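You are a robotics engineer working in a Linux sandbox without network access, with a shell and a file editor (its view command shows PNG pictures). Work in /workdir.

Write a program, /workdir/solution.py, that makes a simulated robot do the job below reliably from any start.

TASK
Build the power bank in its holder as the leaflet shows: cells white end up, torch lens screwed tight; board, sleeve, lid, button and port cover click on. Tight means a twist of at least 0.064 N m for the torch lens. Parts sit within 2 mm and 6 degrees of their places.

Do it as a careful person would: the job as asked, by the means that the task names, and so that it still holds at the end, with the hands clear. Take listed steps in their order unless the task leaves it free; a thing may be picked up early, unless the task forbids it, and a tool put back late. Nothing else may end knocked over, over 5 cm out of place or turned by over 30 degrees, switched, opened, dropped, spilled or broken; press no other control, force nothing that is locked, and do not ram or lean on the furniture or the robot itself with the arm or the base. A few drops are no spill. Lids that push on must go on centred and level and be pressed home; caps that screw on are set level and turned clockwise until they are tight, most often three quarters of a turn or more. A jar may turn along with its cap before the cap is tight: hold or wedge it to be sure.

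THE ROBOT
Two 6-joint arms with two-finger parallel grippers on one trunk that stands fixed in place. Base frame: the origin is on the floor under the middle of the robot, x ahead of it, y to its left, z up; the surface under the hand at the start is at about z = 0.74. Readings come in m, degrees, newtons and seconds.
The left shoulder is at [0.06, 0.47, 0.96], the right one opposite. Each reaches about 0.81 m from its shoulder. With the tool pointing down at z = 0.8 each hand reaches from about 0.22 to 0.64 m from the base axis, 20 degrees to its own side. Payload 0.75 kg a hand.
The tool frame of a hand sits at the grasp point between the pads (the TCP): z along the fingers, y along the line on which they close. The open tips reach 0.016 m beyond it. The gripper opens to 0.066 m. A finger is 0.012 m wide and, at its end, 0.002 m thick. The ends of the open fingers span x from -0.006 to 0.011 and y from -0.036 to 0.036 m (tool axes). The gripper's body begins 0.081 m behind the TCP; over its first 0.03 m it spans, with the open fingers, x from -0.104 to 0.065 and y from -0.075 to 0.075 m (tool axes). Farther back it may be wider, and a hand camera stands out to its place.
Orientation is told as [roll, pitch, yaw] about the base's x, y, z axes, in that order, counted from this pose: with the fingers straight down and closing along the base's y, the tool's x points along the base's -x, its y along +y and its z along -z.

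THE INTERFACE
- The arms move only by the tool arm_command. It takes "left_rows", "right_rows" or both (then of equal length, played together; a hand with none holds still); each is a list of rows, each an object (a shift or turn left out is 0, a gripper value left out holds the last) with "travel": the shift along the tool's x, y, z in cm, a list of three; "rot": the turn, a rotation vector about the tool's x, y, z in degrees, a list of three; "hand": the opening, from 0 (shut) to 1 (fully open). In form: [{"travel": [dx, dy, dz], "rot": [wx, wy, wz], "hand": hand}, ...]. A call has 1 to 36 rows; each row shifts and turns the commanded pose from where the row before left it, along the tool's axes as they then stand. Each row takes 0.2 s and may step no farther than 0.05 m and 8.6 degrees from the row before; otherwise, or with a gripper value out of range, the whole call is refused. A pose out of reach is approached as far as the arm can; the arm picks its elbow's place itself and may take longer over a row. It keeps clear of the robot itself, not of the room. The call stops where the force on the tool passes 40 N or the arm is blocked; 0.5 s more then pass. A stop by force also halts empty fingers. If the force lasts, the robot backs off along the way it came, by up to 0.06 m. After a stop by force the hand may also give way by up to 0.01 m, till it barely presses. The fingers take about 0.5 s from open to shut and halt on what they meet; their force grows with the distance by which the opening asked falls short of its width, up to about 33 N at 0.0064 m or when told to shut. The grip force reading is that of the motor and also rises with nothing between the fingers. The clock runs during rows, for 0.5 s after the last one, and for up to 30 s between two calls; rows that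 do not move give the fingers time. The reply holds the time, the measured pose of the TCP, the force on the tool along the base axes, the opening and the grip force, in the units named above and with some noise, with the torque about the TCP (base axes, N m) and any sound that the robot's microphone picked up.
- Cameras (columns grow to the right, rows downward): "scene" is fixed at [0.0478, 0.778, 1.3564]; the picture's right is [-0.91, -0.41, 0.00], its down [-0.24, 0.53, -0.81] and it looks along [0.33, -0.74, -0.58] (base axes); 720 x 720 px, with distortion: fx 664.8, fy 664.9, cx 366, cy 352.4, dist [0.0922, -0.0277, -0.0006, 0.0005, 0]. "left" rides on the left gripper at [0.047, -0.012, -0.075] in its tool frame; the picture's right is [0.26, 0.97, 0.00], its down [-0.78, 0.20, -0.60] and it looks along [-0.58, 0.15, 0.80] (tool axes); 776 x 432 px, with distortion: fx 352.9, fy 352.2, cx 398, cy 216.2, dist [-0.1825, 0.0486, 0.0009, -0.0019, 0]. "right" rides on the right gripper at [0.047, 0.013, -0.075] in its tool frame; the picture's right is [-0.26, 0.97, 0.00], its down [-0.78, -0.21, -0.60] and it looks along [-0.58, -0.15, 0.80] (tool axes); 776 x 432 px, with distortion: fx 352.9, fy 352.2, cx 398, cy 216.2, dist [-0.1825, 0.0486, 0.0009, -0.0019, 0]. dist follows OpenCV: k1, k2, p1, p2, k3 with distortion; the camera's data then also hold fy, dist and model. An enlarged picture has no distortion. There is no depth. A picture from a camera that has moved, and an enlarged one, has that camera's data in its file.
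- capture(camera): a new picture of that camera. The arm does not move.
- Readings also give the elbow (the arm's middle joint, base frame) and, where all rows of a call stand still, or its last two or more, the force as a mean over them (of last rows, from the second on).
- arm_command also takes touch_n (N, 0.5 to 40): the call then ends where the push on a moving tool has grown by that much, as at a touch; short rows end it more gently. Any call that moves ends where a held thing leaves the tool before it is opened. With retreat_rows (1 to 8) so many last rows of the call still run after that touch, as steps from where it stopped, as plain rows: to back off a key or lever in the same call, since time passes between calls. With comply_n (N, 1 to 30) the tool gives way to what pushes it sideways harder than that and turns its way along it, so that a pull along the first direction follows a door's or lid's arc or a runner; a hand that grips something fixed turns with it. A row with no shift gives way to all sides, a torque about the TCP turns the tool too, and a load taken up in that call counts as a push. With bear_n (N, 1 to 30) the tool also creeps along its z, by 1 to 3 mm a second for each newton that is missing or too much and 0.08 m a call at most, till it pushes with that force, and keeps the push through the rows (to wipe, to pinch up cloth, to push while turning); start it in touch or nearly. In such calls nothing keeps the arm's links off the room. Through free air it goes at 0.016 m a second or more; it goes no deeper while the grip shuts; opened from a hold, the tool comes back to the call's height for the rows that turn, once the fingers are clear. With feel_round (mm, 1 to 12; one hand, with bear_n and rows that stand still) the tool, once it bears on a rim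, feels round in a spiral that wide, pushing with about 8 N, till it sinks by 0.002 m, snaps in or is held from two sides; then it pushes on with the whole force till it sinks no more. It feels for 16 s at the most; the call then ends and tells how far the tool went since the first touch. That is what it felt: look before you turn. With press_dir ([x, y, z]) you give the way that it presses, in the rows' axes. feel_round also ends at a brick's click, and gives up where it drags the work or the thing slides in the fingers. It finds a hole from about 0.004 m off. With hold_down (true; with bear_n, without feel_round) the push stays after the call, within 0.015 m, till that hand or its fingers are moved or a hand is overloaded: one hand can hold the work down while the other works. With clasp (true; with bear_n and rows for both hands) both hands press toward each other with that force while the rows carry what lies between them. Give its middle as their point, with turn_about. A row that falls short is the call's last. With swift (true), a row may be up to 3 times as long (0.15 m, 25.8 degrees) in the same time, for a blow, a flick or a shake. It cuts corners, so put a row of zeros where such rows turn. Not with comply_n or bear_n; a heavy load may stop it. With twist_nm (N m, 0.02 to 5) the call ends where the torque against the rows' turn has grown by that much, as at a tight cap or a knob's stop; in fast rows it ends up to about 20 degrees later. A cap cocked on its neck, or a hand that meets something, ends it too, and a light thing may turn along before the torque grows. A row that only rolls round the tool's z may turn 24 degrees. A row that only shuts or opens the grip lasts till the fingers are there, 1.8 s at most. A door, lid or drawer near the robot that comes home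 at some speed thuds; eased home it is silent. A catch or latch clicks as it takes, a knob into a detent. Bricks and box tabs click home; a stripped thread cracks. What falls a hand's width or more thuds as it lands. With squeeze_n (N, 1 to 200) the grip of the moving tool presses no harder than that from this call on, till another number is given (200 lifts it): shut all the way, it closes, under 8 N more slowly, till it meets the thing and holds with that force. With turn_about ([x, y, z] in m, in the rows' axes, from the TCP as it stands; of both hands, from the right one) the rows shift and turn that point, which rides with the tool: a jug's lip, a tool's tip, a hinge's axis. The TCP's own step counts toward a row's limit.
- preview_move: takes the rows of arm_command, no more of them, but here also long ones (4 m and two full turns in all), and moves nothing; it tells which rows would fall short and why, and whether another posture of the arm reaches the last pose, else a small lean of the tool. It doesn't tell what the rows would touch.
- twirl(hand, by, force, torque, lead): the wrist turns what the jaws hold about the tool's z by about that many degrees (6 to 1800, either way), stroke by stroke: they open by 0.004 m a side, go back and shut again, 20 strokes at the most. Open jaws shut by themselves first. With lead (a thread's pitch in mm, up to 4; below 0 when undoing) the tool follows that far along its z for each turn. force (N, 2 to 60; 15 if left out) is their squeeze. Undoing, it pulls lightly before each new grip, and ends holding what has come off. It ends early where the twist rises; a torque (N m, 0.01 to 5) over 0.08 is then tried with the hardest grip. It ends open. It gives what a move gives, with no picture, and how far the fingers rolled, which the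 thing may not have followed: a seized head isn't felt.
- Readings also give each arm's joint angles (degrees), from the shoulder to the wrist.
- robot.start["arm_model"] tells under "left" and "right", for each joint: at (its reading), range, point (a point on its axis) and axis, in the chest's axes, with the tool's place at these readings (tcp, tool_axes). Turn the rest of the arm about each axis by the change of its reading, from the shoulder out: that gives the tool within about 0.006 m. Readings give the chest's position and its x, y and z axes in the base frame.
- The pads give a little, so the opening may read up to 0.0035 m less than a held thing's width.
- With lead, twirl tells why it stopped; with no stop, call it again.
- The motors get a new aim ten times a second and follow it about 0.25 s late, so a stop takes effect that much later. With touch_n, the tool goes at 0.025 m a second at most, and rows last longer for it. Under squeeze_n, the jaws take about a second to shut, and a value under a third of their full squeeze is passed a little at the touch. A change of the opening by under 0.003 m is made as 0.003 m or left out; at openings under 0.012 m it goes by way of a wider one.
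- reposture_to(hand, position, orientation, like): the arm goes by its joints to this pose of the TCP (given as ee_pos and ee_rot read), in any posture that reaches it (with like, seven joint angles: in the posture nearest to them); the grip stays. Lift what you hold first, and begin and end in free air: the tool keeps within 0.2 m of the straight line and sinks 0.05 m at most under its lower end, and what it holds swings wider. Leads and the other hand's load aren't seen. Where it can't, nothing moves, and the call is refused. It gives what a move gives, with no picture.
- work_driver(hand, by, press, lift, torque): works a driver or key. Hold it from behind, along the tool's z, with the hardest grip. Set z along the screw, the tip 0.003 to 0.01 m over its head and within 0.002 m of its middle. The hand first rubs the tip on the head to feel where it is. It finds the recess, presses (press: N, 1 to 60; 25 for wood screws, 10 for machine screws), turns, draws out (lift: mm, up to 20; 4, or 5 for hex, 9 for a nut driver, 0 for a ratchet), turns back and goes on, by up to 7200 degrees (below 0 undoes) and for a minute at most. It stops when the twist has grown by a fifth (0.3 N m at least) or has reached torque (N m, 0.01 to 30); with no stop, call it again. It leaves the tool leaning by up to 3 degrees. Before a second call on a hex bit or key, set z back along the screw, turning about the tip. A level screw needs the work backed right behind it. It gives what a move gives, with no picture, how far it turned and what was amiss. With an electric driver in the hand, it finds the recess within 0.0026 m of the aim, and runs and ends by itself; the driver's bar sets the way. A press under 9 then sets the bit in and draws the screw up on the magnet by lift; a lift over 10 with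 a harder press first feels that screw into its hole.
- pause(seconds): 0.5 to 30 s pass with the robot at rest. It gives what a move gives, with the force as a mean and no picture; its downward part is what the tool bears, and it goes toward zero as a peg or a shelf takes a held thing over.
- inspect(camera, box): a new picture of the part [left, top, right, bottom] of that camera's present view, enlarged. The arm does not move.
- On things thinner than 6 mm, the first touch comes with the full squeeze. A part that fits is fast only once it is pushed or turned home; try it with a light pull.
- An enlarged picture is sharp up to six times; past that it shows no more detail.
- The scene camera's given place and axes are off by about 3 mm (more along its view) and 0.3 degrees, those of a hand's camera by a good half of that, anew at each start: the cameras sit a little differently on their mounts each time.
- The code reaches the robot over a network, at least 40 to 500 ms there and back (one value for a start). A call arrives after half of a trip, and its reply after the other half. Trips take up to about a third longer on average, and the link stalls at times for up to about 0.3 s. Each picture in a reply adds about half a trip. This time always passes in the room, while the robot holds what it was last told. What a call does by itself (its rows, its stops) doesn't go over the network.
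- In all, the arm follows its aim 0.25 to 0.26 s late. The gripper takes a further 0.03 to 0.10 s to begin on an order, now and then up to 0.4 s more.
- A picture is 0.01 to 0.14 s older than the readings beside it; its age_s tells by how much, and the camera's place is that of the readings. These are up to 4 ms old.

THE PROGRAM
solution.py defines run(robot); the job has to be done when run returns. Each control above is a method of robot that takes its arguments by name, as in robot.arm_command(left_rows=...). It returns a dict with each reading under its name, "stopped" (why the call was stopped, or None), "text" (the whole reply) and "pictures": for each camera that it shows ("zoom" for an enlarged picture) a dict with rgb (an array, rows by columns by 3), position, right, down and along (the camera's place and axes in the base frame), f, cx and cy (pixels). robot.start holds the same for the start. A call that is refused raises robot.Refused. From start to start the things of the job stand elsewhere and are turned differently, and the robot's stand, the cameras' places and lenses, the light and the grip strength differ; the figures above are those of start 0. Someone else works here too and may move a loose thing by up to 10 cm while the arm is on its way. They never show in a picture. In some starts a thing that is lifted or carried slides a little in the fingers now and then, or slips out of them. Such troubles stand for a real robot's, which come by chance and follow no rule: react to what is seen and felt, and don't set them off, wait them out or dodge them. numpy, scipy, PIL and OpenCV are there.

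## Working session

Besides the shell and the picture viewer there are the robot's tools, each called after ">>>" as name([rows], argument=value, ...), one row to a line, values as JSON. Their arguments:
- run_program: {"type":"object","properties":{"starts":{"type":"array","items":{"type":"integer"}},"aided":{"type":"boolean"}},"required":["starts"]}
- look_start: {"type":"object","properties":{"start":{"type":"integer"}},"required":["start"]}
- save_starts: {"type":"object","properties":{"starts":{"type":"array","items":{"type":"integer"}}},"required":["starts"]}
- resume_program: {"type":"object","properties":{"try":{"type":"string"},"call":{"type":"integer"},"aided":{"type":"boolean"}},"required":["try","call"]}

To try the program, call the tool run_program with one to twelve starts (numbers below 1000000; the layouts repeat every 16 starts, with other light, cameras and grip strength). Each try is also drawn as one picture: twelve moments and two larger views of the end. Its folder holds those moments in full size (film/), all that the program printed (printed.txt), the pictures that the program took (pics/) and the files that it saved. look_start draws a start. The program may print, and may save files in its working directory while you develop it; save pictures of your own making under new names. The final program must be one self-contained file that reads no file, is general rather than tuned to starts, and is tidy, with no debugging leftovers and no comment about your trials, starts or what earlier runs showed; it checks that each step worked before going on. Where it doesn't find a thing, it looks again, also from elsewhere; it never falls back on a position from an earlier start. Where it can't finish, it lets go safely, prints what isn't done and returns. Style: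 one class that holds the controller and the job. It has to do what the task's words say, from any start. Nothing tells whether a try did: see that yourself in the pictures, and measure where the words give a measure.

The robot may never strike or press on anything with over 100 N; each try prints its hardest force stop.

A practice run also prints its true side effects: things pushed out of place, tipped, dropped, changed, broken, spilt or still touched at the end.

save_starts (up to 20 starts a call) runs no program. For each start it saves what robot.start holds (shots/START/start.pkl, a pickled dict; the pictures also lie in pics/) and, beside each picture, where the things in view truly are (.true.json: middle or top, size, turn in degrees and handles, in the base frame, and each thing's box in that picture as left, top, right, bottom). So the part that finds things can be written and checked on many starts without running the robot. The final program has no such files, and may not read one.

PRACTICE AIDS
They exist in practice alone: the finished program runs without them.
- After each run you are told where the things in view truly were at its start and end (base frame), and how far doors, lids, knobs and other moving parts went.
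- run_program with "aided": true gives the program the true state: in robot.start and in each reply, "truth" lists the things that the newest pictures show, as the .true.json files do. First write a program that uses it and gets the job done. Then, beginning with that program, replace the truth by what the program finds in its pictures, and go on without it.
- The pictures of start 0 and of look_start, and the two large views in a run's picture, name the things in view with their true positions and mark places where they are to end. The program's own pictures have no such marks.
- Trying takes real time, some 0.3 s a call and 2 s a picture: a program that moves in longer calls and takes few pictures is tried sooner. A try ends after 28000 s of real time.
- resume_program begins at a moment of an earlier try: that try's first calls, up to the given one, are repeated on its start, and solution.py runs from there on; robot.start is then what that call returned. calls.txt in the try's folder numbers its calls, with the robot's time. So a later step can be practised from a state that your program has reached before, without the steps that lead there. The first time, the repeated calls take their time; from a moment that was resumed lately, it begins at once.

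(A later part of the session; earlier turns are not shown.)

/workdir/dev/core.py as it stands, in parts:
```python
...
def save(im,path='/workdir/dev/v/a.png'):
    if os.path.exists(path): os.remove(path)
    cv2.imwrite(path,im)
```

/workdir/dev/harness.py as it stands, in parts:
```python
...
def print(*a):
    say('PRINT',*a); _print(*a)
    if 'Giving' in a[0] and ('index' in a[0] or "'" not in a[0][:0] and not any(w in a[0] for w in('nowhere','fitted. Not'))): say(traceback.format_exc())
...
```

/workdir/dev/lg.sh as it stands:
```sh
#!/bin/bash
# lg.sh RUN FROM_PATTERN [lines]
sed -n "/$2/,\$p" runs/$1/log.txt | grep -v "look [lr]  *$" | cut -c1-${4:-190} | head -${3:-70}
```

```bash
cd /workdir; grep -nE "heard|SEC|PRINT" runs/036_start135/log.txt | cut -c1-150 | tail -30; dev/lg.sh 036_start129 "633 1066s" 50 190
```

```text
304:   ! 558 ['heard: snap']
310:562 964s SEC board True [0.3 0.2 -0.3 0.4 -0.3 0.3]
354:   ! 626 ['heard: snap']
360:630 1083s SEC sleeve True [0.1 -0.2 -0.2 -0.0 -0.1 -0.0]
390:   ! 684 ['heard: snap']
396:688 1192s SEC lid True [-0.4 -0.1 0.1 0.1 -0.1 0.1]
403:PRINT Trying again: the lens isn't where it should be.
626:1035 1909s SEC lens True [0.0 0.0 0.0 0.0 0.0 -0.0]
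667:   ! 1098 ['heard: snap']
671:1102 2012s SEC cover True [-0.5 -0.7 1.2 -0.7 -0.5 -0.3]
692:   ! 1132 ['heard: snap']
696:1134 2070s SEC button True [0.0 0.0 1.6 0.5 -0.0 -0.0]
697:PRINT The power bank is built.
633 1066s look r holder?:4/1.00/0 sleeve:346/0.99/0 shallow?:32/0.22/0 hand[0.6 -0.1 -0.1 0.1 0.1 0.0]
635 1067s look r holder:11/1.00/1 sleeve:345/0.92/0 shallow?:33/0.18/0 hand[0.6 -0.1 -0.1 0.1 0.1 0.0]
    f 636 [0.7 -0.1 0.1 -0.0 -0.2 0.1] F [-1.1 -4.1 5.8]
    f 637 [-0.1 0.0 -0.1 -0.0 -0.1 0.1] F [-0.2 1.0 0.2]
639 1072s look r holder:11/0.91/1 sleeve:343/0.83/0 shallow?:36/0.17/0 
639 1072s REL sleeve [0.3 0.5 0.1 0.8 0.1 0.1] 
639 1072s PLAN sleeve [347.6 40.5 740.1 0.3 0.7 60.1] left direct cost 1.1 lean 16 at [-0.0 -0.0 73.8] cpu 0.5
645 1095s look l holder:12/1.00/0 sleeve:163/0.99/11 
645 1095s PLAN sleeve [348.0 40.3 740.0 0.1 0.3 60.2] left direct cost 1.1 lean 16 at [-0.0 -0.0 73.8] cpu 0.5
648 1104s look l holder:23/0.96/2 sleeve:417/0.74/0 
650 1106s look l holder:11/1.00/0 sleeve:397/0.72/1 
651 1108s steer 1 [0.3 -0.0 1.1 0.0 -0.1 0.2]
652 1109s attach sleeve width 50.5 27.5
654 1111s look l holder:23/0.96/0 sleeve:382/0.94/1 hand[0.4 0.1 0.0 0.4 -0.0 -0.2]
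   ! 656 ['heard: thud', 'stopped in row 5 (left hand): the held thing left the tool; the commanded pose is now the measured one']
PRINT Trying again: the sleeve left the fingers.
657 1114s ROUND sleeve [345.6 40.5 740.7 0.1 0.2 60.5]
659 1120s look l holder:23/1.00/0 shallow?:77/0.17/0 
661 1126s look l holder:22/0.95/0 shallow?:98/0.33/1 
663 1130s look l holder:17/0.88/1 shallow:67/0.40/0 
666 1136s look l holder:11/1.00/0 shallow?:53/0.11/0 
669 1143s look l holder:24/0.92/0 shallow?:85/0.19/0 
669 1143s NOT FOUND  cpu 6
672 1154s look l holder:24/1.00/0 shallow?:40/0.17/0 
674 1156s look l holder:12/1.00/0 shallow:14/0.79/0 
676 1157s look l holder?:0/0.00/0 shallow?:0/0.00/0 
678 1159s look l holder:35/1.00/1 shallow?:35/0.00/0 
680 1160s look l holder:12/1.00/0 shallow?:82/0.13/0 
682 1162s look l shallow?:4/1.00/0 
684 1167s look l holder?:0/0.00/0 shallow:23/1.00/0 
686 1169s look l holder:39/0.97/0 shallow:99/0.56/0 
688 1170s look l holder:45/1.00/0 shallow:99/0.53/0 
690 1172s look l holder:44/1.00/0 shallow:99/0.53/0 
692 1174s look l holder:46/0.96/0 shallow:99/0.51/0 
696 1184s look r holder?:0/0.00/0 shallow?:0/0.00/0 
698 1185s look r holder?:0/0.00/0 shallow?:0/0.00/0 
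700 1187s look r holder?:0/0.00/0 shallow?:0/0.00/0 
702 1188s look r holder:12/1.00/0 shallow?:0/0.00/0 
704 1190s look r holder:12/0.92/0 shallow?:4/0.00/0 
706 1192s look r holder?:0/0.00/0 
708 1196s look r holder?:0/0.00/0 shallow:19/0.74/0 
710 1198s look r holder:36/1.00/1 shallow?:83/0.28/0 
712 1200s look r holder:29/1.00/0 shallow?:0/0.00/0 
714 1201s look r holder:21/1.00/0 shallow:23/0.57/0 
716 1203s look r holder:24/0.96/0 shallow?:50/0.20/0 
716 1203s SURVEY deep[527 104] blue[524  99] red[528 103] holder[528 103] rack[528 311] lid[ 493 -222] board[528 103] cell[537 104] cell[517 145] cell[518 104] cell[518 125] cell[537  83] ce
720 1233s look l holder:34/1.00/0 shallow?:83/0.20/0 
722 1234s look l holder:23/1.00/0 shallow?:74/0.20/0 
724 1236s look l holder:23/0.96/0 shallow?:51/0.24/0 
726 1238s look l holder:23/1.00/0 shallow:28/0.39/0 
```

View /workdir/runs/036_start129/film.png

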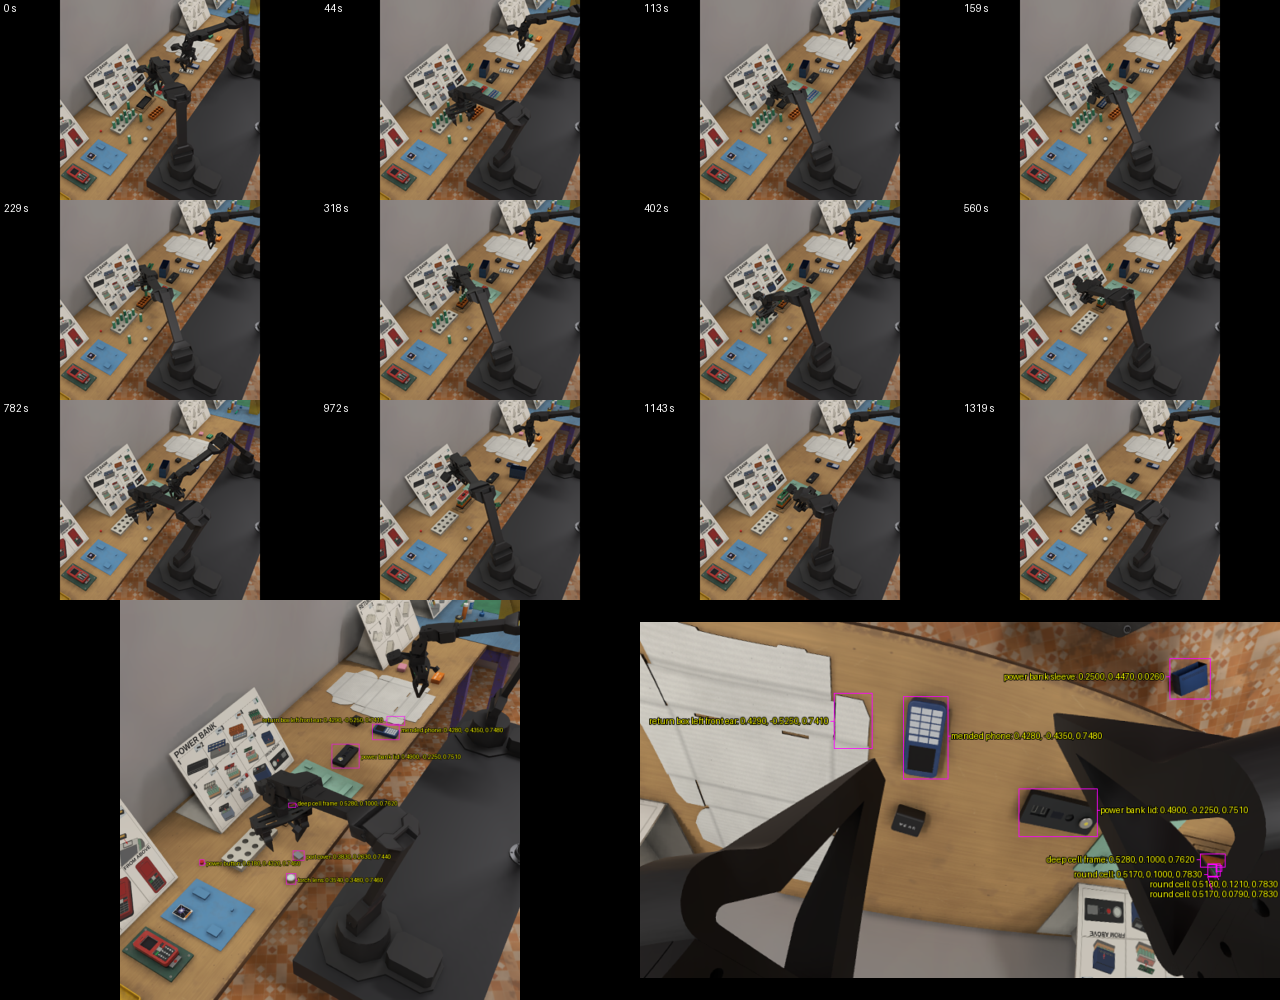

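```bash
cd /workdir; ls runs/036_start135/pics | tail -8; cat dev/show.py | head -40; python3 - <<'E'
from PIL import Image
import glob
a=sorted(glob.glob('/workdir/runs/036_start135/pics/*left.png'),key=lambda p:int(p.split('/')[-1].split('_')[0]))[-3:]
b=sorted(glob.glob('/workdir/runs/036_start134/pics/*left.png'),key=lambda p:int(p.split('/')[-1].split('_')[0]))[-1:]
W=Image.new('RGB',(1600,1000))
for k,p in enumerate(a+b):
    W.paste(Image.open(p).crop((260,180,580,380)).resize((800,500),Image.LANCZOS),(800*(k%2),500*(k//2)))
W.save('/workdir/dev/v/a.png'); print(a,b)
E
```

```text
973_left.json
973_left.png
983_left.json
983_left.png
990_left.json
990_left.png
997_left.json
997_left.png
import sys; sys.path.insert(0,'/workdir/dev')
from core import *
import argparse
ap=argparse.ArgumentParser(); ap.add_argument('run'); ap.add_argument('n',nargs='*',type=int); ap.add_argument('-s',type=float,default=1); ap.add_argument('-c',type=int,nargs=4); ap.add_argument('-k',type=int,default=2); ap.add_argument('-p',action='store_true'); ap.add_argument('-o',default='a')
a=ap.parse_args(); V=views_of(a.run)
if not a.n: print(list(V)); sys.exit()
ims=[]
for n in a.n:
    n=min(V,key=lambda m:abs(m-n)); v,th=open_view(V[n]); ims.append(overlay(v,[] if a.p else th,a.s,a.c,'%d %s'%(n,v.name)))
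save(mont(ims,min(a.k,len(ims))),'/workdir/dev/v/%s.png'%a.o)
['/workdir/runs/036_start135/pics/1188_left.png', '/workdir/runs/036_start135/pics/1196_left.png', '/workdir/runs/036_start135/pics/1199_left.png'] ['/workdir/runs/036_start134/pics/772_left.png']
```

View /workdir/dev/v/a.png

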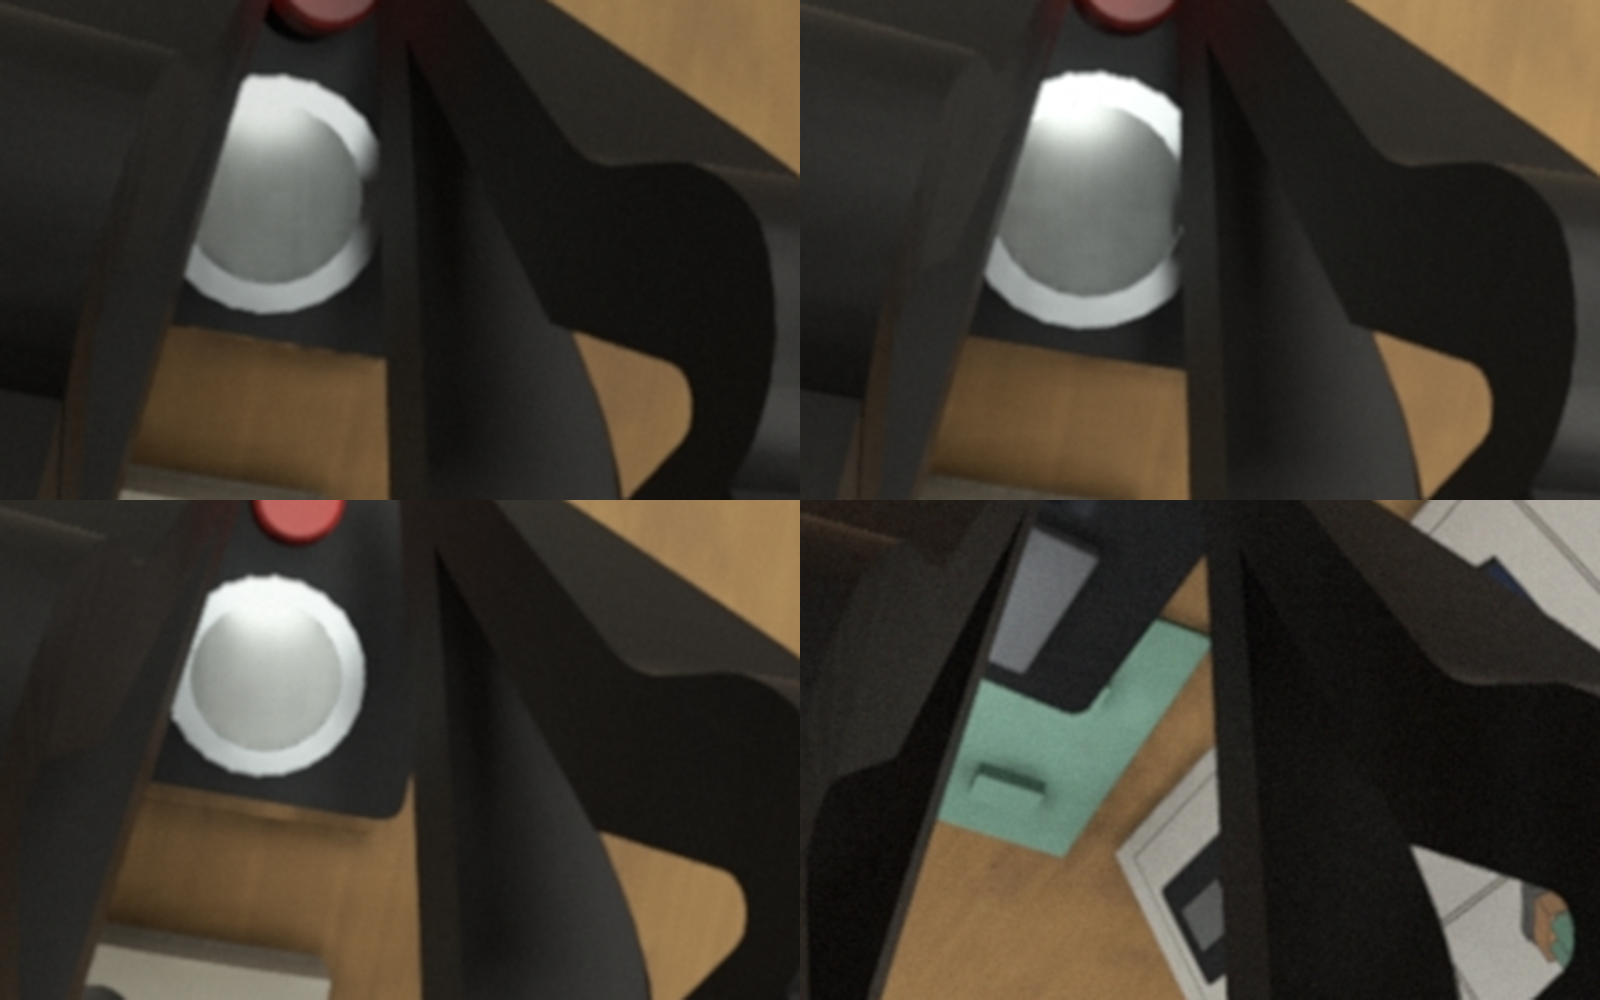

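```bash
cd /workdir; for k in button cover lid sleeve board; do echo $k; grep -h "SEC $k True" runs/03[256]_start*/log.txt | sed 's/.*\[//; s/\]//' | awk '{printf "%s ", $3}' | tr ' ' '\n' | sort -g | tr '\n' ' '; echo; done; for d in runs/03[256]_start*; do awk -v d=$d '/heard: snap/{n=$2; getline; getline l2; getline l3; if ($1=="f") print d, n, $0}' $d/log.txt; done | cut -c1-140
```

```text
button
-0.1 0.2 0.2 0.3 0.4 0.5 0.6 0.7 0.8 0.8 0.8 1.0 1.1 1.3 1.4 1.4 1.4 1.4 1.5 1.5 1.6 1.6 1.7 1.7 1.9 1.9 1.9 2.0 2.2 2.2 4.2 
cover
0.2 0.2 0.2 0.6 0.7 0.9 0.9 1.1 1.2 1.2 1.2 1.2 1.6 1.7 1.7 1.8 1.9 1.9 1.9 2.0 2.1 2.2 2.2 2.2 2.3 2.4 2.4 2.5 2.7 2.7 2.8 
lid
-0.8 -0.4 -0.4 -0.4 -0.3 -0.3 -0.2 -0.2 -0.2 -0.2 -0.2 -0.1 -0.1 -0.1 -0.1 -0.1 -0.0 -0.0 0.0 0.0 0.1 0.1 0.1 0.1 0.2 0.2 0.2 0.2 0.3 0.4 0.4 0.5 0.5 0.5 
sleeve
-0.5 -0.5 -0.4 -0.4 -0.4 -0.4 -0.4 -0.4 -0.3 -0.3 -0.2 -0.2 -0.2 -0.2 -0.2 -0.2 -0.2 -0.2 -0.2 -0.1 -0.1 -0.1 -0.1 -0.1 -0.0 -0.0 0.0 0.1 0.1 0.1 0.1 0.2 0.3 0.4 
board
-1.3 -1.3 -0.7 -0.5 -0.5 -0.5 -0.5 -0.4 -0.4 -0.3 -0.3 -0.3 -0.3 -0.2 -0.2 -0.1 -0.1 -0.1 -0.1 -0.1 -0.1 -0.1 -0.0 0.0 0.0 0.1 0.1 0.1 0.1 0.3 0.3 0.4 0.4 0.4 0.5 0.6 
runs/032_start100 800     f 800 [0.4 1.4 -0.2 -0.3 0.1 -105.1] F [1.0 0.2 7.5]
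runs/032_start107 836     f 836 [0.4 -0.6 1.7 -0.0 -0.0 -165.2] F [-3.6 2.7 4.6]
runs/035_start112 808     f 808 [-1.4 0.3 1.4 -0.1 0.0 45.0] F [2.7 -2.1 3.4]
runs/036_start135 1132     f 1132 [-1.7 0.8 1.7 0.3 1.2 14.6] F [2.5 -1.1 0.3]
```

```bash
cd /workdir; dev/lg.sh 036_start135 "PLAN lens" 270 150 | awk 'NR<30 || /STROKE|stroke|REL|PRINT|attach/' | head -120
```

```text
688 1192s PLAN lens [451.1 341.9 738.7 -1.4 -0.1 0.5] left direct cost 2.4 lean 24 at [0.0 -0.0 8.4] cpu 0.1
692 1204s look l lid:216/1.00/0 lens?:0/0.00/0 
692 1204s PLAN lens [451.1 341.9 738.7 -1.4 -0.1 0.5] left direct cost 2.4 lean 24 at [0.0 -0.0 8.4] cpu 0.1
695 1213s look l lens:72/0.76/0 
697 1215s look l lens?:72/0.00/0 
699 1217s look l lens?:72/0.00/0 
PRINT Trying again: the lens isn't where it should be.
700 1219s ROUND lens [451.1 341.8 738.7 -1.4 -0.1 0.6]
709 1237s look l lid?:0/0.00/0 
712 1244s look l lid?:0/0.00/0 
715 1251s look l lid?:0/0.00/0 
715 1251s FOUND [412.0 279.0 739.6 -0.6 0.4 -0.3] cpu 3
715 1251s PLAN lens [412.0 279.0 739.6 -0.6 0.4 -0.3] left direct cost 2.7 lean -24 at [-0.0 -0.0 8.4] cpu 0.1
719 1266s look l lid?:0/0.00/0 lens:47/1.00/0 
721 1268s look l lid?:0/0.00/0 lens:72/1.00/0 
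723 1269s look l lid?:0/0.00/0 lens:72/0.99/0 
724 1272s steer 1 [0.5 -0.1 -0.1 -0.1 -0.1 -0.1]
725 1273s attach lens width 26.2 32.6
727 1275s look l lid?:0/0.00/0 lens:65/0.91/1 hand[-0.5 0.0 -0.1 0.2 -0.7 -0.0]
730 1283s look l lid:112/0.73/2 lens:65/0.68/0 hand[-0.5 0.0 -0.1 0.2 -0.7 -0.0]
732 1285s look l lid:80/0.64/1 lens:65/0.71/0 hand[-0.5 0.0 -0.1 0.2 -0.7 -0.0]
    f 733 [-0.4 0.5 2.9 -0.4 0.1 61.9] F [-5.8 4.3 3.2]
   push 0
    p 734 [-0.2 0.0 -0.0] F [-1.9 1.2 0.1]
    f 735 [-0.3 -0.3 3.8 -0.8 0.1 61.9] F [-3.8 2.8 0.0]
737 1291s look l lid:128/0.70/1 lens:72/0.89/3 
737 1291s REL lens [0.0 -0.5 3.2 -1.4 -0.1 0.0] 
740 1298s look l lid:66/0.98/1 lens:72/1.00/1 
741 1300s steer 1 [0.7 0.7 -0.6 0.4 -0.1 -0.2]
742 1302s attach lens width 26.7 9.3
743 1306s stroke 45 False [0.06, 0.01, 0.0]
750 1320s attach lens width 27.0 7.3
751 1323s stroke 45 False [0.15, 0.05, 0.03]
759 1338s attach lens width 26.7 6.0
760 1341s stroke 45 False [0.05, 0.03, 0.05]
766 1353s attach lens width 27.0 5.9
767 1356s stroke 45 False [0.01, -0.05, 0.0]
774 1370s attach lens width 26.7 5.7
775 1374s stroke 45 False [0.03, 0.03, 0.01]
784 1391s attach lens width 27.0 5.6
785 1396s stroke 45 False [0.1, 0.04, 0.05]
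791 1408s attach lens width 26.2 9.4
792 1410s stroke 45 False [0.08, 0.0, 0.01]
799 1424s attach lens width 27.0 6.0
800 1427s stroke 45 False [0.1, 0.0, 0.02]
809 1444s attach lens width 26.2 9.3
810 1449s stroke 45 False [0.0, 0.02, -0.01]
817 1462s attach lens width 27.0 9.5
818 1467s stroke 45 False [0.12, -0.01, 0.01]
827 1484s attach lens width 26.2 9.3
828 1488s stroke 45 False [0.13, 0.07, 0.0]
834 1500s attach lens width 27.0 6.1
835 1504s stroke 45 False [0.07, 0.06, 0.04]
843 1520s attach lens width 26.2 9.4
844 1523s stroke 45 False [0.13, 0.01, 0.04]
856 1546s attach lens width 27.0 6.0
857 1550s stroke 45 False [0.13, 0.01, -0.01]
864 1564s attach lens width 26.2 9.7
865 1569s stroke 45 False [0.11, 0.06, 0.01]
875 1588s attach lens width 27.0 6.5
876 1592s stroke 45 False [0.08, -0.02, 0.1]
889 1618s attach lens width 27.0 6.1
891 1621s stroke 26 True [-0.02, -0.03, -0.02]
899 1635s attach lens width 26.7 4.8
900 1639s stroke 45 False [0.08, 0.03, 0.03]
907 1653s attach lens width 26.7 5.0
908 1657s stroke 45 False [0.13, -0.01, 0.06]
916 1673s attach lens width 26.7 6.5
917 1677s stroke 45 False [0.07, 0.01, 0.04]
923 1689s attach lens width 26.7 5.7
924 1693s stroke 45 False [0.0, 0.0, 0.05]
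930 1705s attach lens width 26.7 5.7
931 1708s stroke 45 False [0.13, 0.02, 0.0]
946 1737s attach lens width 26.7 5.8
948 1741s stroke 33 True [0.04, 0.09, -0.01]
955 1754s attach lens width 26.7 6.1
956 1758s stroke 45 False [0.09, 0.04, 0.06]
964 1773s attach lens width 26.7 9.0
965 1777s stroke 45 False [0.12, -0.01, 0.08]
972 1791s attach lens width 26.7 6.0
974 1795s stroke 36 True [-0.1, -0.02, -0.09]
980 1806s attach lens width 26.7 9.3
982 1811s stroke 34 True [-0.01, -0.01, 0.0]
991 1827s attach lens width 26.7 9.8
992 1831s stroke 45 False [0.13, 0.01, 0.04]
998 1843s attach lens width 26.7 9.6
1000 1847s stroke 26 True [-0.04, -0.07, -0.01]
1008 1860s attach lens width 26.7 8.9
1010 1864s stroke 36 True [-0.05, -0.06, -0.05]
1020 1883s attach lens width 26.7 8.9
1022 1887s stroke 37 True [-0.1, -0.04, -0.03]
1031 1904s attach lens width 26.7 9.9
1033 1906s stroke 2 True [0.03, -0.07, -0.04]
1045 1925s attach cover width 18.9 33.2
1058 1941s REL cover [0.4 0.2 -1.3 0.3 -0.5 0.1] 
1072 1968s attach cover width 26.7 32.9
1088 1988s REL cover [-0.0 -0.7 2.6 -2.7 -1.0 -0.4] 
```

```bash
cd /workdir; ls runs/036_start135 runs/036_start135/film; for d in runs/032_start100 runs/032_start107 runs/035_start112; do echo $d; tail -22 $d/log.txt | head -19 | cut -c1-140; done
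```

```text
runs/036_start135:
calls.txt
ck_blue.pkl
ck_board.pkl
ck_button.pkl
ck_cell.pkl
ck_cover.pkl
ck_deep.pkl
ck_end.pkl
ck_lens.pkl
ck_lid.pkl
ck_red.pkl
ck_round700.pkl
ck_shallow.pkl
ck_sleeve.pkl
film
film.png
log.txt
pics
printed.txt
solution.py
tape.pkl
views.pkl

runs/036_start135/film:
00_0s.png
01_52s.png
02_132s.png
03_212s.png
04_338s.png
05_516s.png
06_729s.png
07_947s.png
08_1167s.png
09_1441s.png
10_1777s.png
11_2083s.png
runs/032_start100
783 1389s look l button:31/1.00/1 
785 1391s look l button:40/1.00/1 
787 1393s look l button:41/0.93/1 
788 1395s steer 1 [-0.8 1.2 0.2 0.3 0.2 -0.1]
789 1396s attach button width 11.7 30.1
791 1398s look l button:25/0.92/1 hand[0.2 -0.5 -0.3 -0.1 0.0 -0.0]
795 1409s look l lid:67/0.99/1 button:25/1.00/1 hand[0.2 -0.5 -0.3 -0.1 0.0 -0.0]
797 1410s look l lid:64/0.94/0 button:25/0.96/1 hand[0.2 -0.5 -0.3 -0.1 0.0 -0.0]
    f 798 [-0.9 0.1 0.8 -0.2 0.3 -105.3] F [-3.3 2.5 3.6]
    f 799 [0.9 1.8 2.9 0.2 0.0 -105.3] F [-4.4 4.9 6.0]
   ! 800 ['heard: snap']
    f 800 [0.4 1.4 -0.2 -0.3 0.1 -105.1] F [1.0 0.2 7.5]
   push 26
    p 801 [-0.2 0.2 0.0] F [-4.3 2.2 3.9]
    f 802 [-0.0 1.2 -0.2 -0.1 0.5 -105.1] F [-3.8 2.2 2.1]
804 1420s look l lid:78/0.94/4 button:31/1.00/1 
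804 1420s REL button [-0.2 0.2 1.9 -0.2 0.4 -0.0] snapped
804 1420s SEC button True [-0.2 0.2 1.9 -0.2 0.4 -0.0]
PRINT The power bank is built.
runs/032_start107
814 1356s SEC cover True [-0.4 -1.0 1.7 -0.9 -0.7 -0.4]
814 1356s PLAN button [499.6 334.9 740.1 0.2 -0.5 1.3] left direct cost 2.5 lean 16 at [0.0 0.0 7.1] cpu 0.3
817 1363s look l lid:136/0.94/1 button:44/1.00/0 
817 1363s PLAN button [499.7 334.9 740.1 0.2 -0.5 1.2] left direct cost 2.5 lean 16 at [0.0 0.0 7.1] cpu 0.3
820 1370s look l lid?:0/0.00/0 button:41/1.00/0 
822 1372s look l button:44/1.00/0 
824 1374s look l button:43/0.91/0 
827 1380s steer 3 [1.4 -0.5 1.2 -0.1 -0.3 0.1] [0.3 0.1 0.0 -0.0 -0.1 0.0]
828 1381s attach button width 11.5 32.6
830 1382s look l button:25/1.00/0 hand[0.4 0.1 0.1 0.0 0.1 0.0]
833 1390s look l lid:67/0.97/1 button:26/1.00/1 hand[0.4 0.1 0.1 0.0 0.1 0.0]
835 1392s look l lid:65/1.00/1 button:28/0.93/1 hand[0.3 0.2 -1.7 0.3 -1.8 -0.0]
   ! 836 ['heard: snap']
    f 836 [0.4 -0.6 1.7 -0.0 -0.0 -165.2] F [-3.6 2.7 4.6]
    f 837 [-0.0 0.2 1.7 -0.0 -0.0 -165.1] F [0.7 -1.4 0.1]
839 1397s look l lid:78/0.96/0 button:23/1.00/0 
839 1397s REL button [0.3 0.0 0.6 -0.0 -0.0 0.0] snapped
839 1397s SEC button True [0.3 0.0 0.6 -0.0 -0.0 0.0]
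PRINT The power bank is built.
runs/035_start112
796 1479s look l lid:76/0.70/0 button:20/1.00/1 hand[0.6 -0.4 -2.1 -0.6 -0.8 0.0]
    f 797 [0.1 0.5 2.6 0.1 0.1 45.0] F [-1.2 0.9 5.4]
   push 9
    p 798 [0.0 0.0 -0.2] F [-0.3 0.7 8.2]
    p 799 [0.1 0.1 0.0] F [0.0 -0.3 4.9]
801 1485s look l lid:76/0.86/7 button:19/0.95/0 hand[0.6 -0.4 -2.1 -0.6 -0.8 0.0]
    f 802 [-0.1 -0.5 2.2 -0.2 0.1 45.0] F [-2.2 1.5 5.3]
   push 26
    p 803 [-0.2 0.5 -0.9] F [-0.8 1.1 7.0]
    p 804 [-0.0 0.6 -1.2] F [-1.9 1.3 14.7]
    p 805 [-0.1 0.5 -1.3] F [3.1 -2.8 21.2]
    p 806 [-0.2 0.5 -1.4] F [2.1 -1.1 26.4]
    p 807 [0.0 0.6 -0.9] F [1.1 -1.0 4.2]
   ! 808 ['heard: snap']
    f 808 [-1.4 0.3 1.4 -0.1 0.0 45.0] F [2.7 -2.1 3.4]
810 1497s look l lid:96/0.97/3 button:29/1.00/2 
810 1497s REL button [-1.0 -0.6 2.2 0.6 0.1 0.0] snapped
810 1497s SEC button True [-1.0 -0.6 2.2 0.6 0.1 0.0]
PRINT The power bank is built.
```

```bash
cd /workdir; dev/lg.sh 036_start127 "SEC lens" 75 160
```

```text
738 1389s SEC lens True [0.0 0.0 0.0 0.0 0.0 0.0]
738 1389s PLAN cover [469.5 28.0 739.9 0.2 1.5 88.8] left direct cost 5.3 lean 32 at [0.0 0.0 6.9] cpu 0.1
741 1397s look l lid:142/1.00/3 cover:96/1.00/0 
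741 1397s PLAN cover [469.5 28.0 739.9 0.2 1.5 88.8] left direct cost 5.3 lean 32 at [0.0 0.0 6.9] cpu 0.1
744 1402s look l lid:38/1.00/0 cover:96/1.00/0 
746 1404s look l lid?:0/0.00/0 cover:50/0.58/5 
748 1406s look l cover?:96/0.47/0 
751 1412s steer 3 [-0.4 -0.6 2.1 -0.1 -0.0 -0.1] [0.8 1.1 -0.5 0.0 0.1 0.0]
PRINT Trying again: the fingers missed the cover.
754 1417s ROUND cover [471.9 32.3 739.9 -0.0 1.5 90.7]
757 1426s look l lid:181/0.87/1 
760 1433s look l lid:167/0.95/1 
763 1442s look l lid:180/0.66/0 
766 1448s look l lid:180/0.91/0 
769 1454s look l lid:172/0.81/1 
769 1454s FOUND [399.3 20.7 740.8 1.1 2.4 100.3] cpu 4
769 1454s PLAN cover [399.3 20.7 740.8 1.1 2.4 100.3] left direct cost 5.7 lean -32 at [-0.0 0.0 6.9] cpu 0.1
772 1464s look l lid?:1/1.00/0 cover:31/1.00/1 
774 1466s look l lid?:0/0.00/0 cover:68/0.99/10 
776 1468s look l cover:68/0.90/4 
779 1475s steer 3 [-0.8 -0.2 1.4 -0.4 -0.2 -0.1] [0.6 1.3 0.6 0.2 0.3 0.1]
780 1476s attach cover width 19.0 33.2
782 1478s look l lid?:0/0.00/0 cover?:44/0.50/1 hand[0.0 0.0 0.0 0.0 0.0 0.0]
784 1480s look l lid?:0/0.00/0 cover?:45/0.44/1 hand[0.0 0.0 0.0 0.0 0.0 0.0]
PRINT Trying again: the cover isn't where it should be.
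788 1490s look l lid?:0/0.00/0 cover:42/0.71/2 hand[0.6 0.0 -0.6 0.1 0.5 0.1]
790 1492s look l lid?:0/0.00/0 cover?:42/0.45/0 hand[0.6 0.0 -0.6 0.1 0.5 0.1]
792 1494s look l cover:49/0.73/4 hand[0.6 0.0 -0.6 0.1 0.5 0.1]
    f 793 [-0.8 0.5 0.4 0.1 0.2 -0.1] F [-1.7 0.7 7.1]
    f 794 [-0.6 0.8 -0.7 0.1 -0.0 -0.4] F [-3.6 5.8 7.9]
796 1500s look l lid?:0/0.00/0 cover:68/1.00/1 
796 1500s REL cover [0.2 0.5 -0.2 0.6 -0.2 -0.8] 
797 1502s ROUND cover [347.3 -40.1 739.8 -0.1 0.6 119.2]
803 1520s look r lid:153/0.97/0 
806 1528s look r lid:178/0.96/1 
809 1536s look r lid:103/1.00/1 
812 1543s look r lid:176/0.94/1 
815 1551s look r lid:188/0.89/0 
815 1551s FOUND [347.0 -40.5 740.1 -3.1 2.0 119.8] cpu 3
815 1551s PLAN cover [347.0 -40.5 740.1 -3.1 2.0 119.8] left direct cost 6.3 lean 32 at [0.0 0.0 6.9] cpu 0.1
822 1577s look l cover:67/1.00/2 
824 1580s look l cover:68/1.00/1 
826 1582s look l cover:68/0.96/1 
827 1584s steer 1 [-0.9 -1.4 -0.1 -0.2 0.0 -0.3]
828 1585s attach cover width 19.0 33.2
830 1587s look l cover:46/0.96/1 hand[0.4 0.2 0.3 0.1 0.1 0.1]
833 1596s look l lid:81/1.00/1 cover:46/1.00/3 hand[0.4 0.2 0.3 0.1 0.1 0.1]
835 1597s look l lid:80/1.00/1 cover:47/1.00/5 hand[0.4 0.2 0.3 0.1 0.1 0.1]
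    f 836 [0.1 -0.0 1.6 -0.1 0.3 -179.7] F [-0.1 0.5 4.0]
   push 26
    p 837 [-0.4 0.1 -0.3] F [0.1 -0.4 7.8]
    p 838 [0.1 -0.2 -0.6] F [5.6 -4.9 15.1]
    p 839 [-0.2 -0.0 -0.7] F [8.5 -9.0 19.1]
    p 840 [-0.2 -0.0 -0.9] F [7.2 -7.2 22.5]
    p 841 [-0.2 -0.3 -0.3] F [4.6 -3.6 4.9]
842 1606s look l lid:63/1.00/2 cover:47/1.00/5 hand[0.4 0.2 0.3 0.1 0.1 0.1]
    f 843 [0.1 0.1 1.1 0.4 -0.1 -179.3] F [4.5 -3.2 5.1]
845 1610s look l lid:98/0.97/1 cover:68/1.00/4 
845 1610s REL cover [-0.1 0.2 3.7 0.1 -0.3 0.5] 
848 1617s look l lid:112/0.88/1 cover:96/1.00/8 
855 1631s steer 6 [-0.4 0.6 -2.0 0.1 0.1 0.1] [-1.0 0.5 -2.8 0.0 0.1 -0.3]
   push 26
    p 857 [0.1 -0.2 -0.6] F [3.8 -3.2 11.6]
    p 858 [-0.7 0.2 -1.1] F [4.4 -4.2 14.3]
   ! 859 ['heard: snap']
    p 859 [-0.5 0.0 -1.8] F [4.7 -6.1 18.1]
    p 860 [-0.4 -0.2 -0.8] F [1.3 -0.9 3.5]
863 1641s look l lid:105/0.95/1 cover:96/0.98/0 
863 1641s SEC cover True [-0.3 -0.4 1.2 -0.0 -0.8 0.1]
863 1641s PLAN button [353.0 27.0 740.4 -0.4 0.2 -1.7] left direct cost 2.6 lean 16 at [0.0 -0.0 7.1] cpu 0.3
866 1649s look l lid:130/0.90/0 button:45/1.00/0 
866 1649s PLAN button [353.0 27.0 740.4 -0.4 0.2 -1.7] left direct cost 2.6 lean 16 at [0.0 -0.0 7.1] cpu 0.3
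870 1661s look l button:42/1.00/0 
872 1663s look l button:44/0.89/0 
874 1665s look l button:44/0.93/1 
```

```bash
cd /workdir; dev/lg.sh 036_start129 "PLAN shallow" 50 200; echo; dev/lg.sh 036_start131 "PLAN board" 150 150 | awk 'NR<45 || !/^    [fp]/'
```

```text
367 565s PLAN shallow [449.3 -351.3 739.3 -0.6 -0.3 15.6] right relay [349.6 40.0 740.0 0.0 0.0 60.0] cost 8.6 lean -8 at [-0.0 -0.0 7.4] cpu 0.6
372 580s look r shallow:240/1.00/4 
374 582s look r shallow:275/1.00/5 
376 584s look r shallow:297/1.00/4 
377 586s steer 1 [0.3 -0.5 -1.0 -0.0 -0.0 -0.1]
378 588s attach shallow width 43.3 27.3
380 589s look r shallow:293/0.94/1 hand[-0.1 0.1 -0.1 -0.3 -0.2 0.0]
383 596s look r deep:47/0.96/2 shallow:289/0.89/0 rack?:295/0.98/120 hand[-0.4 -0.0 -0.2 -0.2 -0.0 0.0]
385 598s look r deep:44/0.89/0 shallow:286/1.00/1 hand[-0.4 -0.1 -0.2 -0.2 -0.0 0.0]
387 600s look r deep:41/0.93/0 shallow:286/1.00/1 hand[-0.5 -0.1 -0.2 -0.2 -0.0 0.0]
    f 388 [0.4 0.9 -0.3 -0.0 -0.0 0.2] F [-2.3 -3.8 5.1]
    f 389 [-0.2 1.0 -2.1 -0.1 -0.1 0.2] F [1.6 3.5 -0.7]
391 606s look r deep:55/0.89/0 shallow:282/1.00/0 
391 606s REL shallow [0.2 -0.0 -0.2 -0.1 0.2 0.1] 
391 606s PLAN shallow [349.7 40.1 739.8 -0.2 0.0 60.1] left direct cost 1.0 lean 16 at [0.0 -0.0 7.2] cpu 0.4
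398 629s look l deep:110/0.63/1 shallow:313/1.00/2 
398 629s PLAN shallow [349.8 40.2 739.5 -0.1 0.1 60.1] left direct cost 1.0 lean 16 at [0.0 -0.0 7.2] cpu 0.3
401 638s look l deep:34/0.97/1 shallow:348/0.97/2 
403 640s look l deep?:0/0.00/0 shallow:321/0.96/2 
405 641s look l shallow?:306/0.04/1 
417 663s steer 12 [-0.3 0.3 -6.1 0.1 0.1 0.1] [-0.4 0.4 -6.1 0.1 0.1 0.2]
PRINT Trying again: the fingers don't get round the shallow.
418 665s ROUND shallow [349.8 40.1 739.5 -0.1 0.0 60.1]
421 672s look l deep:146/0.82/0 
424 679s look l deep:173/0.73/0 
427 686s look l deep:124/0.65/0 
430 691s look l deep:105/0.90/0 
433 700s look l deep:166/0.80/0 
433 700s FOUND [370.4 96.9 739.6 -0.2 -0.3 60.1] cpu 3
433 700s PLAN shallow [370.4 96.9 739.6 -0.2 -0.3 60.1] left direct cost 1.4 lean -8 at [-15.0 -0.0 7.4] cpu 0.3
436 709s look l deep:74/0.95/0 shallow:295/1.00/0 
438 711s look l deep:16/1.00/0 shallow:322/1.00/2 
440 713s look l deep?:0/0.00/0 shallow:340/0.99/1 
441 715s steer 1 [-1.1 0.8 0.7 0.0 0.2 -0.1]
442 716s attach shallow width 43.3 26.8
444 718s look l deep:14/1.00/0 shallow:332/0.96/3 hand[0.8 0.2 0.1 -0.4 0.0 0.5]
447 724s look l deep?:4/0.50/0 shallow:332/0.77/0 hand[0.8 0.2 0.1 -0.4 0.0 0.5]
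449 726s look l deep?:7/0.57/0 sleeve?:204/0.52/1 shallow:332/0.80/0 hand[0.8 0.2 0.1 -0.4 0.0 0.5]
    f 450 [-0.1 -0.7 0.2 -0.6 0.3 179.9] F [-4.9 3.1 0.1]
    f 451 [0.9 0.8 -0.9 -0.6 0.1 179.8] F [-3.9 3.4 5.4]
    f 452 [1.1 0.7 -0.8 -0.6 0.0 179.8] F [2.4 -1.9 -0.2]
454 733s look l deep?:0/0.00/0 shallow:323/0.71/0 
454 733s REL shallow [0.6 0.5 -0.5 -0.1 0.1 -0.2] 
454 733s PLAN red [491.7 -62.6 750.5 0.2 0.3 86.4] right relay [348.9 20.0 740.0 0.0 0.0 60.0] cost 9.6 lean -8 at [-5.0 0.0 7.1] cpu 0.6
461 754s look r blue:52/0.90/23 red:201/1.00/2 shallow:342/0.67/1 
463 755s look r red:193/0.99/1 shallow:256/0.62/0 
465 757s look r red:178/0.98/2 shallow?:10/0.00/0 
468 763s steer 3 [0.4 0.7 2.0 0.1 -0.1 -0.3] [0.1 0.2 0.3 0.0 -0.1 0.0]
469 764s attach red width 11.0 26.8
471 766s look r red:121/0.96/3 shallow:121/0.81/2 hand[-0.6 0.3 -0.3 0.4 -0.1 -0.1]

400 633s PLAN board [483.6 -121.4 744.9 1.3 -8.1 110.5] right direct cost 8.2 lean -32 at [0.0 0.0 4.0] cpu 1.1
404 646s look r red:237/0.89/3 
404 646s PLAN board [483.5 -121.5 744.9 1.3 -8.1 110.5] right direct cost 8.0 lean -32 at [0.0 0.0 4.0] cpu 1.1
408 657s look r board:65/0.91/1 
410 659s look r board:150/0.84/4 
412 661s look r board:174/0.82/3 
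424 683s steer 12 [-0.2 -0.5 -1.5 -0.3 0.2 0.1] [-0.4 -0.7 -1.3 0.1 0.0 -0.2]
425 685s attach board width 36.4 31.3
427 686s look r board:159/0.87/11 hand[-0.3 1.7 -1.3 -8.6 -1.1 0.1]
431 697s look r red:29/0.83/0 board:160/0.91/1 hand[-0.3 1.7 -1.3 -8.6 -1.1 0.1]
433 699s look r red:32/0.84/15 board:165/0.85/3 hand[-0.3 1.7 -1.3 -8.6 -1.1 0.1]
    f 434 [6.5 -4.9 2.9 -0.1 0.0 -0.5] F [-3.5 -3.6 5.9]
    f 435 [6.9 -5.4 3.0 -0.1 0.3 -0.1] F [-1.0 -2.1 5.2]
    f 436 [5.2 -8.5 3.0 -0.2 0.1 -0.0] F [-3.4 -5.4 7.0]
    f 437 [5.9 -7.5 3.0 -0.1 0.2 0.1] F [-3.8 -4.4 6.6]
439 708s look r red?:13/0.69/6 board:164/0.85/2 hand[-0.6 1.8 -1.4 -9.0 -1.2 0.0]
    f 440 [6.8 -7.3 2.7 0.0 0.5 -0.0] F [2.1 0.5 10.9]
    f 441 [7.1 -6.7 3.0 -0.0 0.0 0.1] F [-3.7 -4.6 5.0]
445 718s look r red:30/0.67/7 board:164/0.85/1 hand[-0.5 1.9 -1.3 -8.9 -1.3 0.0]
451 727s look r red?:8/1.00/3 board:164/0.87/0 hand[-0.5 1.9 -1.3 -8.9 -1.4 0.0]
457 736s look r red:31/0.84/1 board:164/0.85/15 hand[-0.5 2.2 -1.9 -10.3 -1.7 -0.0]
463 745s look r red:46/0.96/2 board:164/0.87/1 hand[-0.5 2.3 -2.0 -10.7 -1.7 -0.1]
469 754s look r red:50/0.98/0 board:164/0.86/0 hand[-0.5 2.4 -2.0 -10.8 -1.7 -0.1]
475 763s look r red:39/1.00/2 board:164/0.85/1 hand[-0.5 2.5 -2.1 -11.0 -1.8 -0.0]
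481 772s look r red:43/1.00/0 board:165/0.87/0 hand[-0.4 2.5 -2.0 -11.0 -1.7 -0.0]
PRINT Trying again: the board doesn't go on.
490 798s look r board:164/0.85/0 hand[-0.4 2.6 -1.9 -11.1 -1.8 0.0]
492 801s look r lid?:123/0.54/0 board:164/0.87/1 hand[-0.4 2.6 -1.9 -11.1 -1.8 0.0]
494 802s look r board:164/0.86/1 hand[-0.4 2.6 -1.9 -11.1 -1.8 0.0]
500 812s look r board:155/0.92/2 
500 812s REL board [0.4 -0.8 0.1 0.1 -0.0 1.1] 
501 814s ROUND board [331.0 -239.1 740.1 -0.1 0.1 151.1]
505 827s look r red?:0/0.00/0 
508 836s look r red?:0/0.00/0 
514 848s look r red?:0/0.00/0 
517 855s FOUND [331.2 -239.3 739.8 -0.1 -0.0 151.1] cpu 1
517 855s PLAN board [331.2 -239.3 739.8 -0.1 -0.0 151.1] right direct cost 6.1 lean -32 at [15.0 0.0 4.0] cpu 0.3
520 864s look r board:99/0.94/0 
522 866s look r board:174/0.93/1 
524 868s look r board:192/0.89/1 
525 870s steer 1 [0.6 -0.1 0.7 -0.1 -0.2 0.0]
526 871s attach board width 36.7 31.8
528 872s look r board:165/0.86/2 hand[0.7 0.1 0.3 -0.8 0.1 -0.2]
532 886s look r red:41/0.78/0 board:165/0.86/0 hand[0.7 0.1 0.3 -0.8 0.1 -0.2]
534 887s look r red:33/0.91/1 board:165/0.87/0 hand[0.7 0.1 0.3 -0.8 0.1 -0.2]
   push 32
   ! 538 ['heard: snap']
542 898s look r red?:3/0.33/0 board:180/0.86/1 
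542 898s REL board [1.3 -1.0 -0.5 0.3 0.0 0.3] snapped
542 898s SEC board True [1.3 -1.0 -0.5 0.3 0.0 0.3]
542 898s PLAN sleeve [625.8 -254.8 740.3 0.3 0.4 91.0] right direct cost 3.6 lean 40 at [15.0 -0.0 73.1] cpu 0.3
545 906s look r holder:35/0.97/0 
545 906s PLAN sleeve [625.8 -254.8 740.3 0.3 0.4 91.0] right direct cost 3.6 lean 40 at [15.0 -0.0 73.1] cpu 0.2
548 912s look r sleeve:429/0.73/1 
550 914s look r sleeve:389/0.76/3 
551 916s steer 1 [-0.1 1.2 1.9 0.4 -0.1 0.1]
552 918s attach sleeve width 50.7 31.6
554 919s look r sleeve:372/0.99/1 hand[-0.2 -0.1 -0.1 -0.2 0.2 0.2]
557 926s look r red:67/0.90/44 holder:10/1.00/0 shallow:126/0.60/5 sleeve:372/1.00/1 hand[-0.2 -0.1 -0.1 -0.2 0.2 0.2]
561 933s steer 4 [1.0 0.4 3.0 0.2 -0.2 -0.1] [-0.1 0.3 -0.6 0.1 0.1 -0.0]
563 934s look r holder?:6/1.00/0 shallow:130/0.97/1 sleeve:372/0.99/0 hand[-0.2 -0.1 -0.1 -0.2 0.2 0.2]
572 946s look r holder?:0/0.00/0 shallow:27/0.93/3 sleeve:296/0.99/0 board?:205/0.46/51 hand[-0.2 -0.1 -0.3 -0.1 -0.4 0.1]
577 952s look r holder?:5/0.60/0 shallow:120/0.49/3 sleeve:214/1.00/0 board:150/0.91/19 hand[-0.2 -0.1 -0.2 -0.1 0.1 0.1]
   push 32
   ! 585 ['heard: snap']
589 970s look r holder:23/0.87/0 shallow:55/0.45/16 sleeve:265/1.00/0 board?:159/0.08/3 
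589 970s REL sleeve [0.4 0.1 0.2 0.3 -0.1 -0.0] snapped
589 970s SEC sleeve True [0.4 0.1 0.2 0.3 -0.1 -0.0]
589 970s PLAN lid [512.9 -291.7 739.5 -0.2 -0.0 86.2] right direct cost 3.1 lean 32 at [15.0 -0.0 11.6] cpu 0.2
592 974s look r sleeve:399/0.78/8 
592 974s PLAN lid [512.9 -291.7 739.5 -0.2 -0.0 86.2] right direct cost 3.1 lean 32 at [15.0 -0.0 11.6] cpu 0.2
596 985s look r lid:234/1.00/7 
598 986s look r lid:194/1.00/2 
600 988s look r lid:158/0.96/3 
601 990s steer 1 [-0.4 -1.4 0.2 -0.4 0.2 0.0]
602 992s attach lid width 50.7 31.6
604 993s look r lid:136/0.99/1 hand[0.4 0.0 -0.2 -0.1 0.2 -0.4]
608 1004s look r sleeve?:0/0.00/0 lid:136/0.98/0 hand[0.4 0.0 -0.2 -0.1 0.2 -0.4]
610 1006s look r sleeve?:0/0.00/0 lid:136/0.98/0 hand[0.4 0.0 -0.2 -0.1 0.2 -0.4]
   push 32
   ! 615 ['heard: snap']
619 1018s look r sleeve?:0/0.00/0 lid:178/1.00/0 
619 1018s REL lid [0.3 0.3 -0.8 0.1 -0.2 0.0] snapped
619 1018s SEC lid True [0.3 0.3 -0.8 0.1 -0.2 0.0]
619 1018s PLAN lens [401.7 361.4 738.9 -2.3 -0.2 11.7] left direct cost 0.6 lean 0 at [0.0 -0.0 8.2] cpu 0.2
625 1040s look l lid:157/0.66/1 
625 1040s PLAN lens [401.7 361.4 738.9 -2.3 -0.2 11.7] left direct cost 0.6 lean 0 at [0.0 -0.0 8.2] cpu 0.2
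628 1046s look l lens:72/0.99/0 
630 1048s look l lens:72/0.96/0 
632 1050s look l lens:72/0.89/1 
635 1056s steer 3 [-2.3 0.2 -1.4 0.2 0.4 0.1] [-0.9 0.2 -0.3 0.1 0.1 -0.1]
636 1057s attach lens width 26.4 32.3
638 1059s look l lens:66/0.79/1 hand[0.5 -0.4 -0.2 -0.2 -0.1 0.0]
641 1066s look l lid?:68/0.32/14 lens:66/0.73/0 hand[0.5 -0.4 -0.2 -0.2 -0.1 0.0]
643 1068s look l lid?:65/0.29/4 lens:66/0.74/0 hand[0.5 -0.4 -0.2 -0.2 -0.1 0.0]
   push 0
648 1074s look l lid:98/0.51/13 lens:72/0.96/5 
648 1074s REL lens [1.0 -0.3 4.0 -0.1 -0.2 0.0] 
651 1079s look l lid:115/0.83/12 lens:69/0.87/3 
654 1085s steer 3 [0.8 -0.8 2.7 -0.2 -0.2 -0.0] [0.5 -1.3 0.5 -0.2 -0.1 -0.1]
655 1087s attach lens width 27.0 5.2
656 1094s stroke 120 False [-0.01, -0.02, 0.01]
660 1104s look l lid:127/0.83/6 lens:72/0.94/3 
662 1107s steer 2 [0.4 1.7 -0.2 0.1 0.1 0.1] [0.2 0.5 0.6 0.1 0.1 0.2]
663 1109s attach lens width 26.2 9.1
664 1115s stroke 120 False [0.06, 0.11, 0.0]
668 1124s look l lid:127/0.83/16 lens:72/0.96/2 
670 1128s steer 2 [-0.1 1.8 -0.4 0.0 0.0 0.2] [0.6 0.2 0.8 -0.2 -0.2 -0.0]
```

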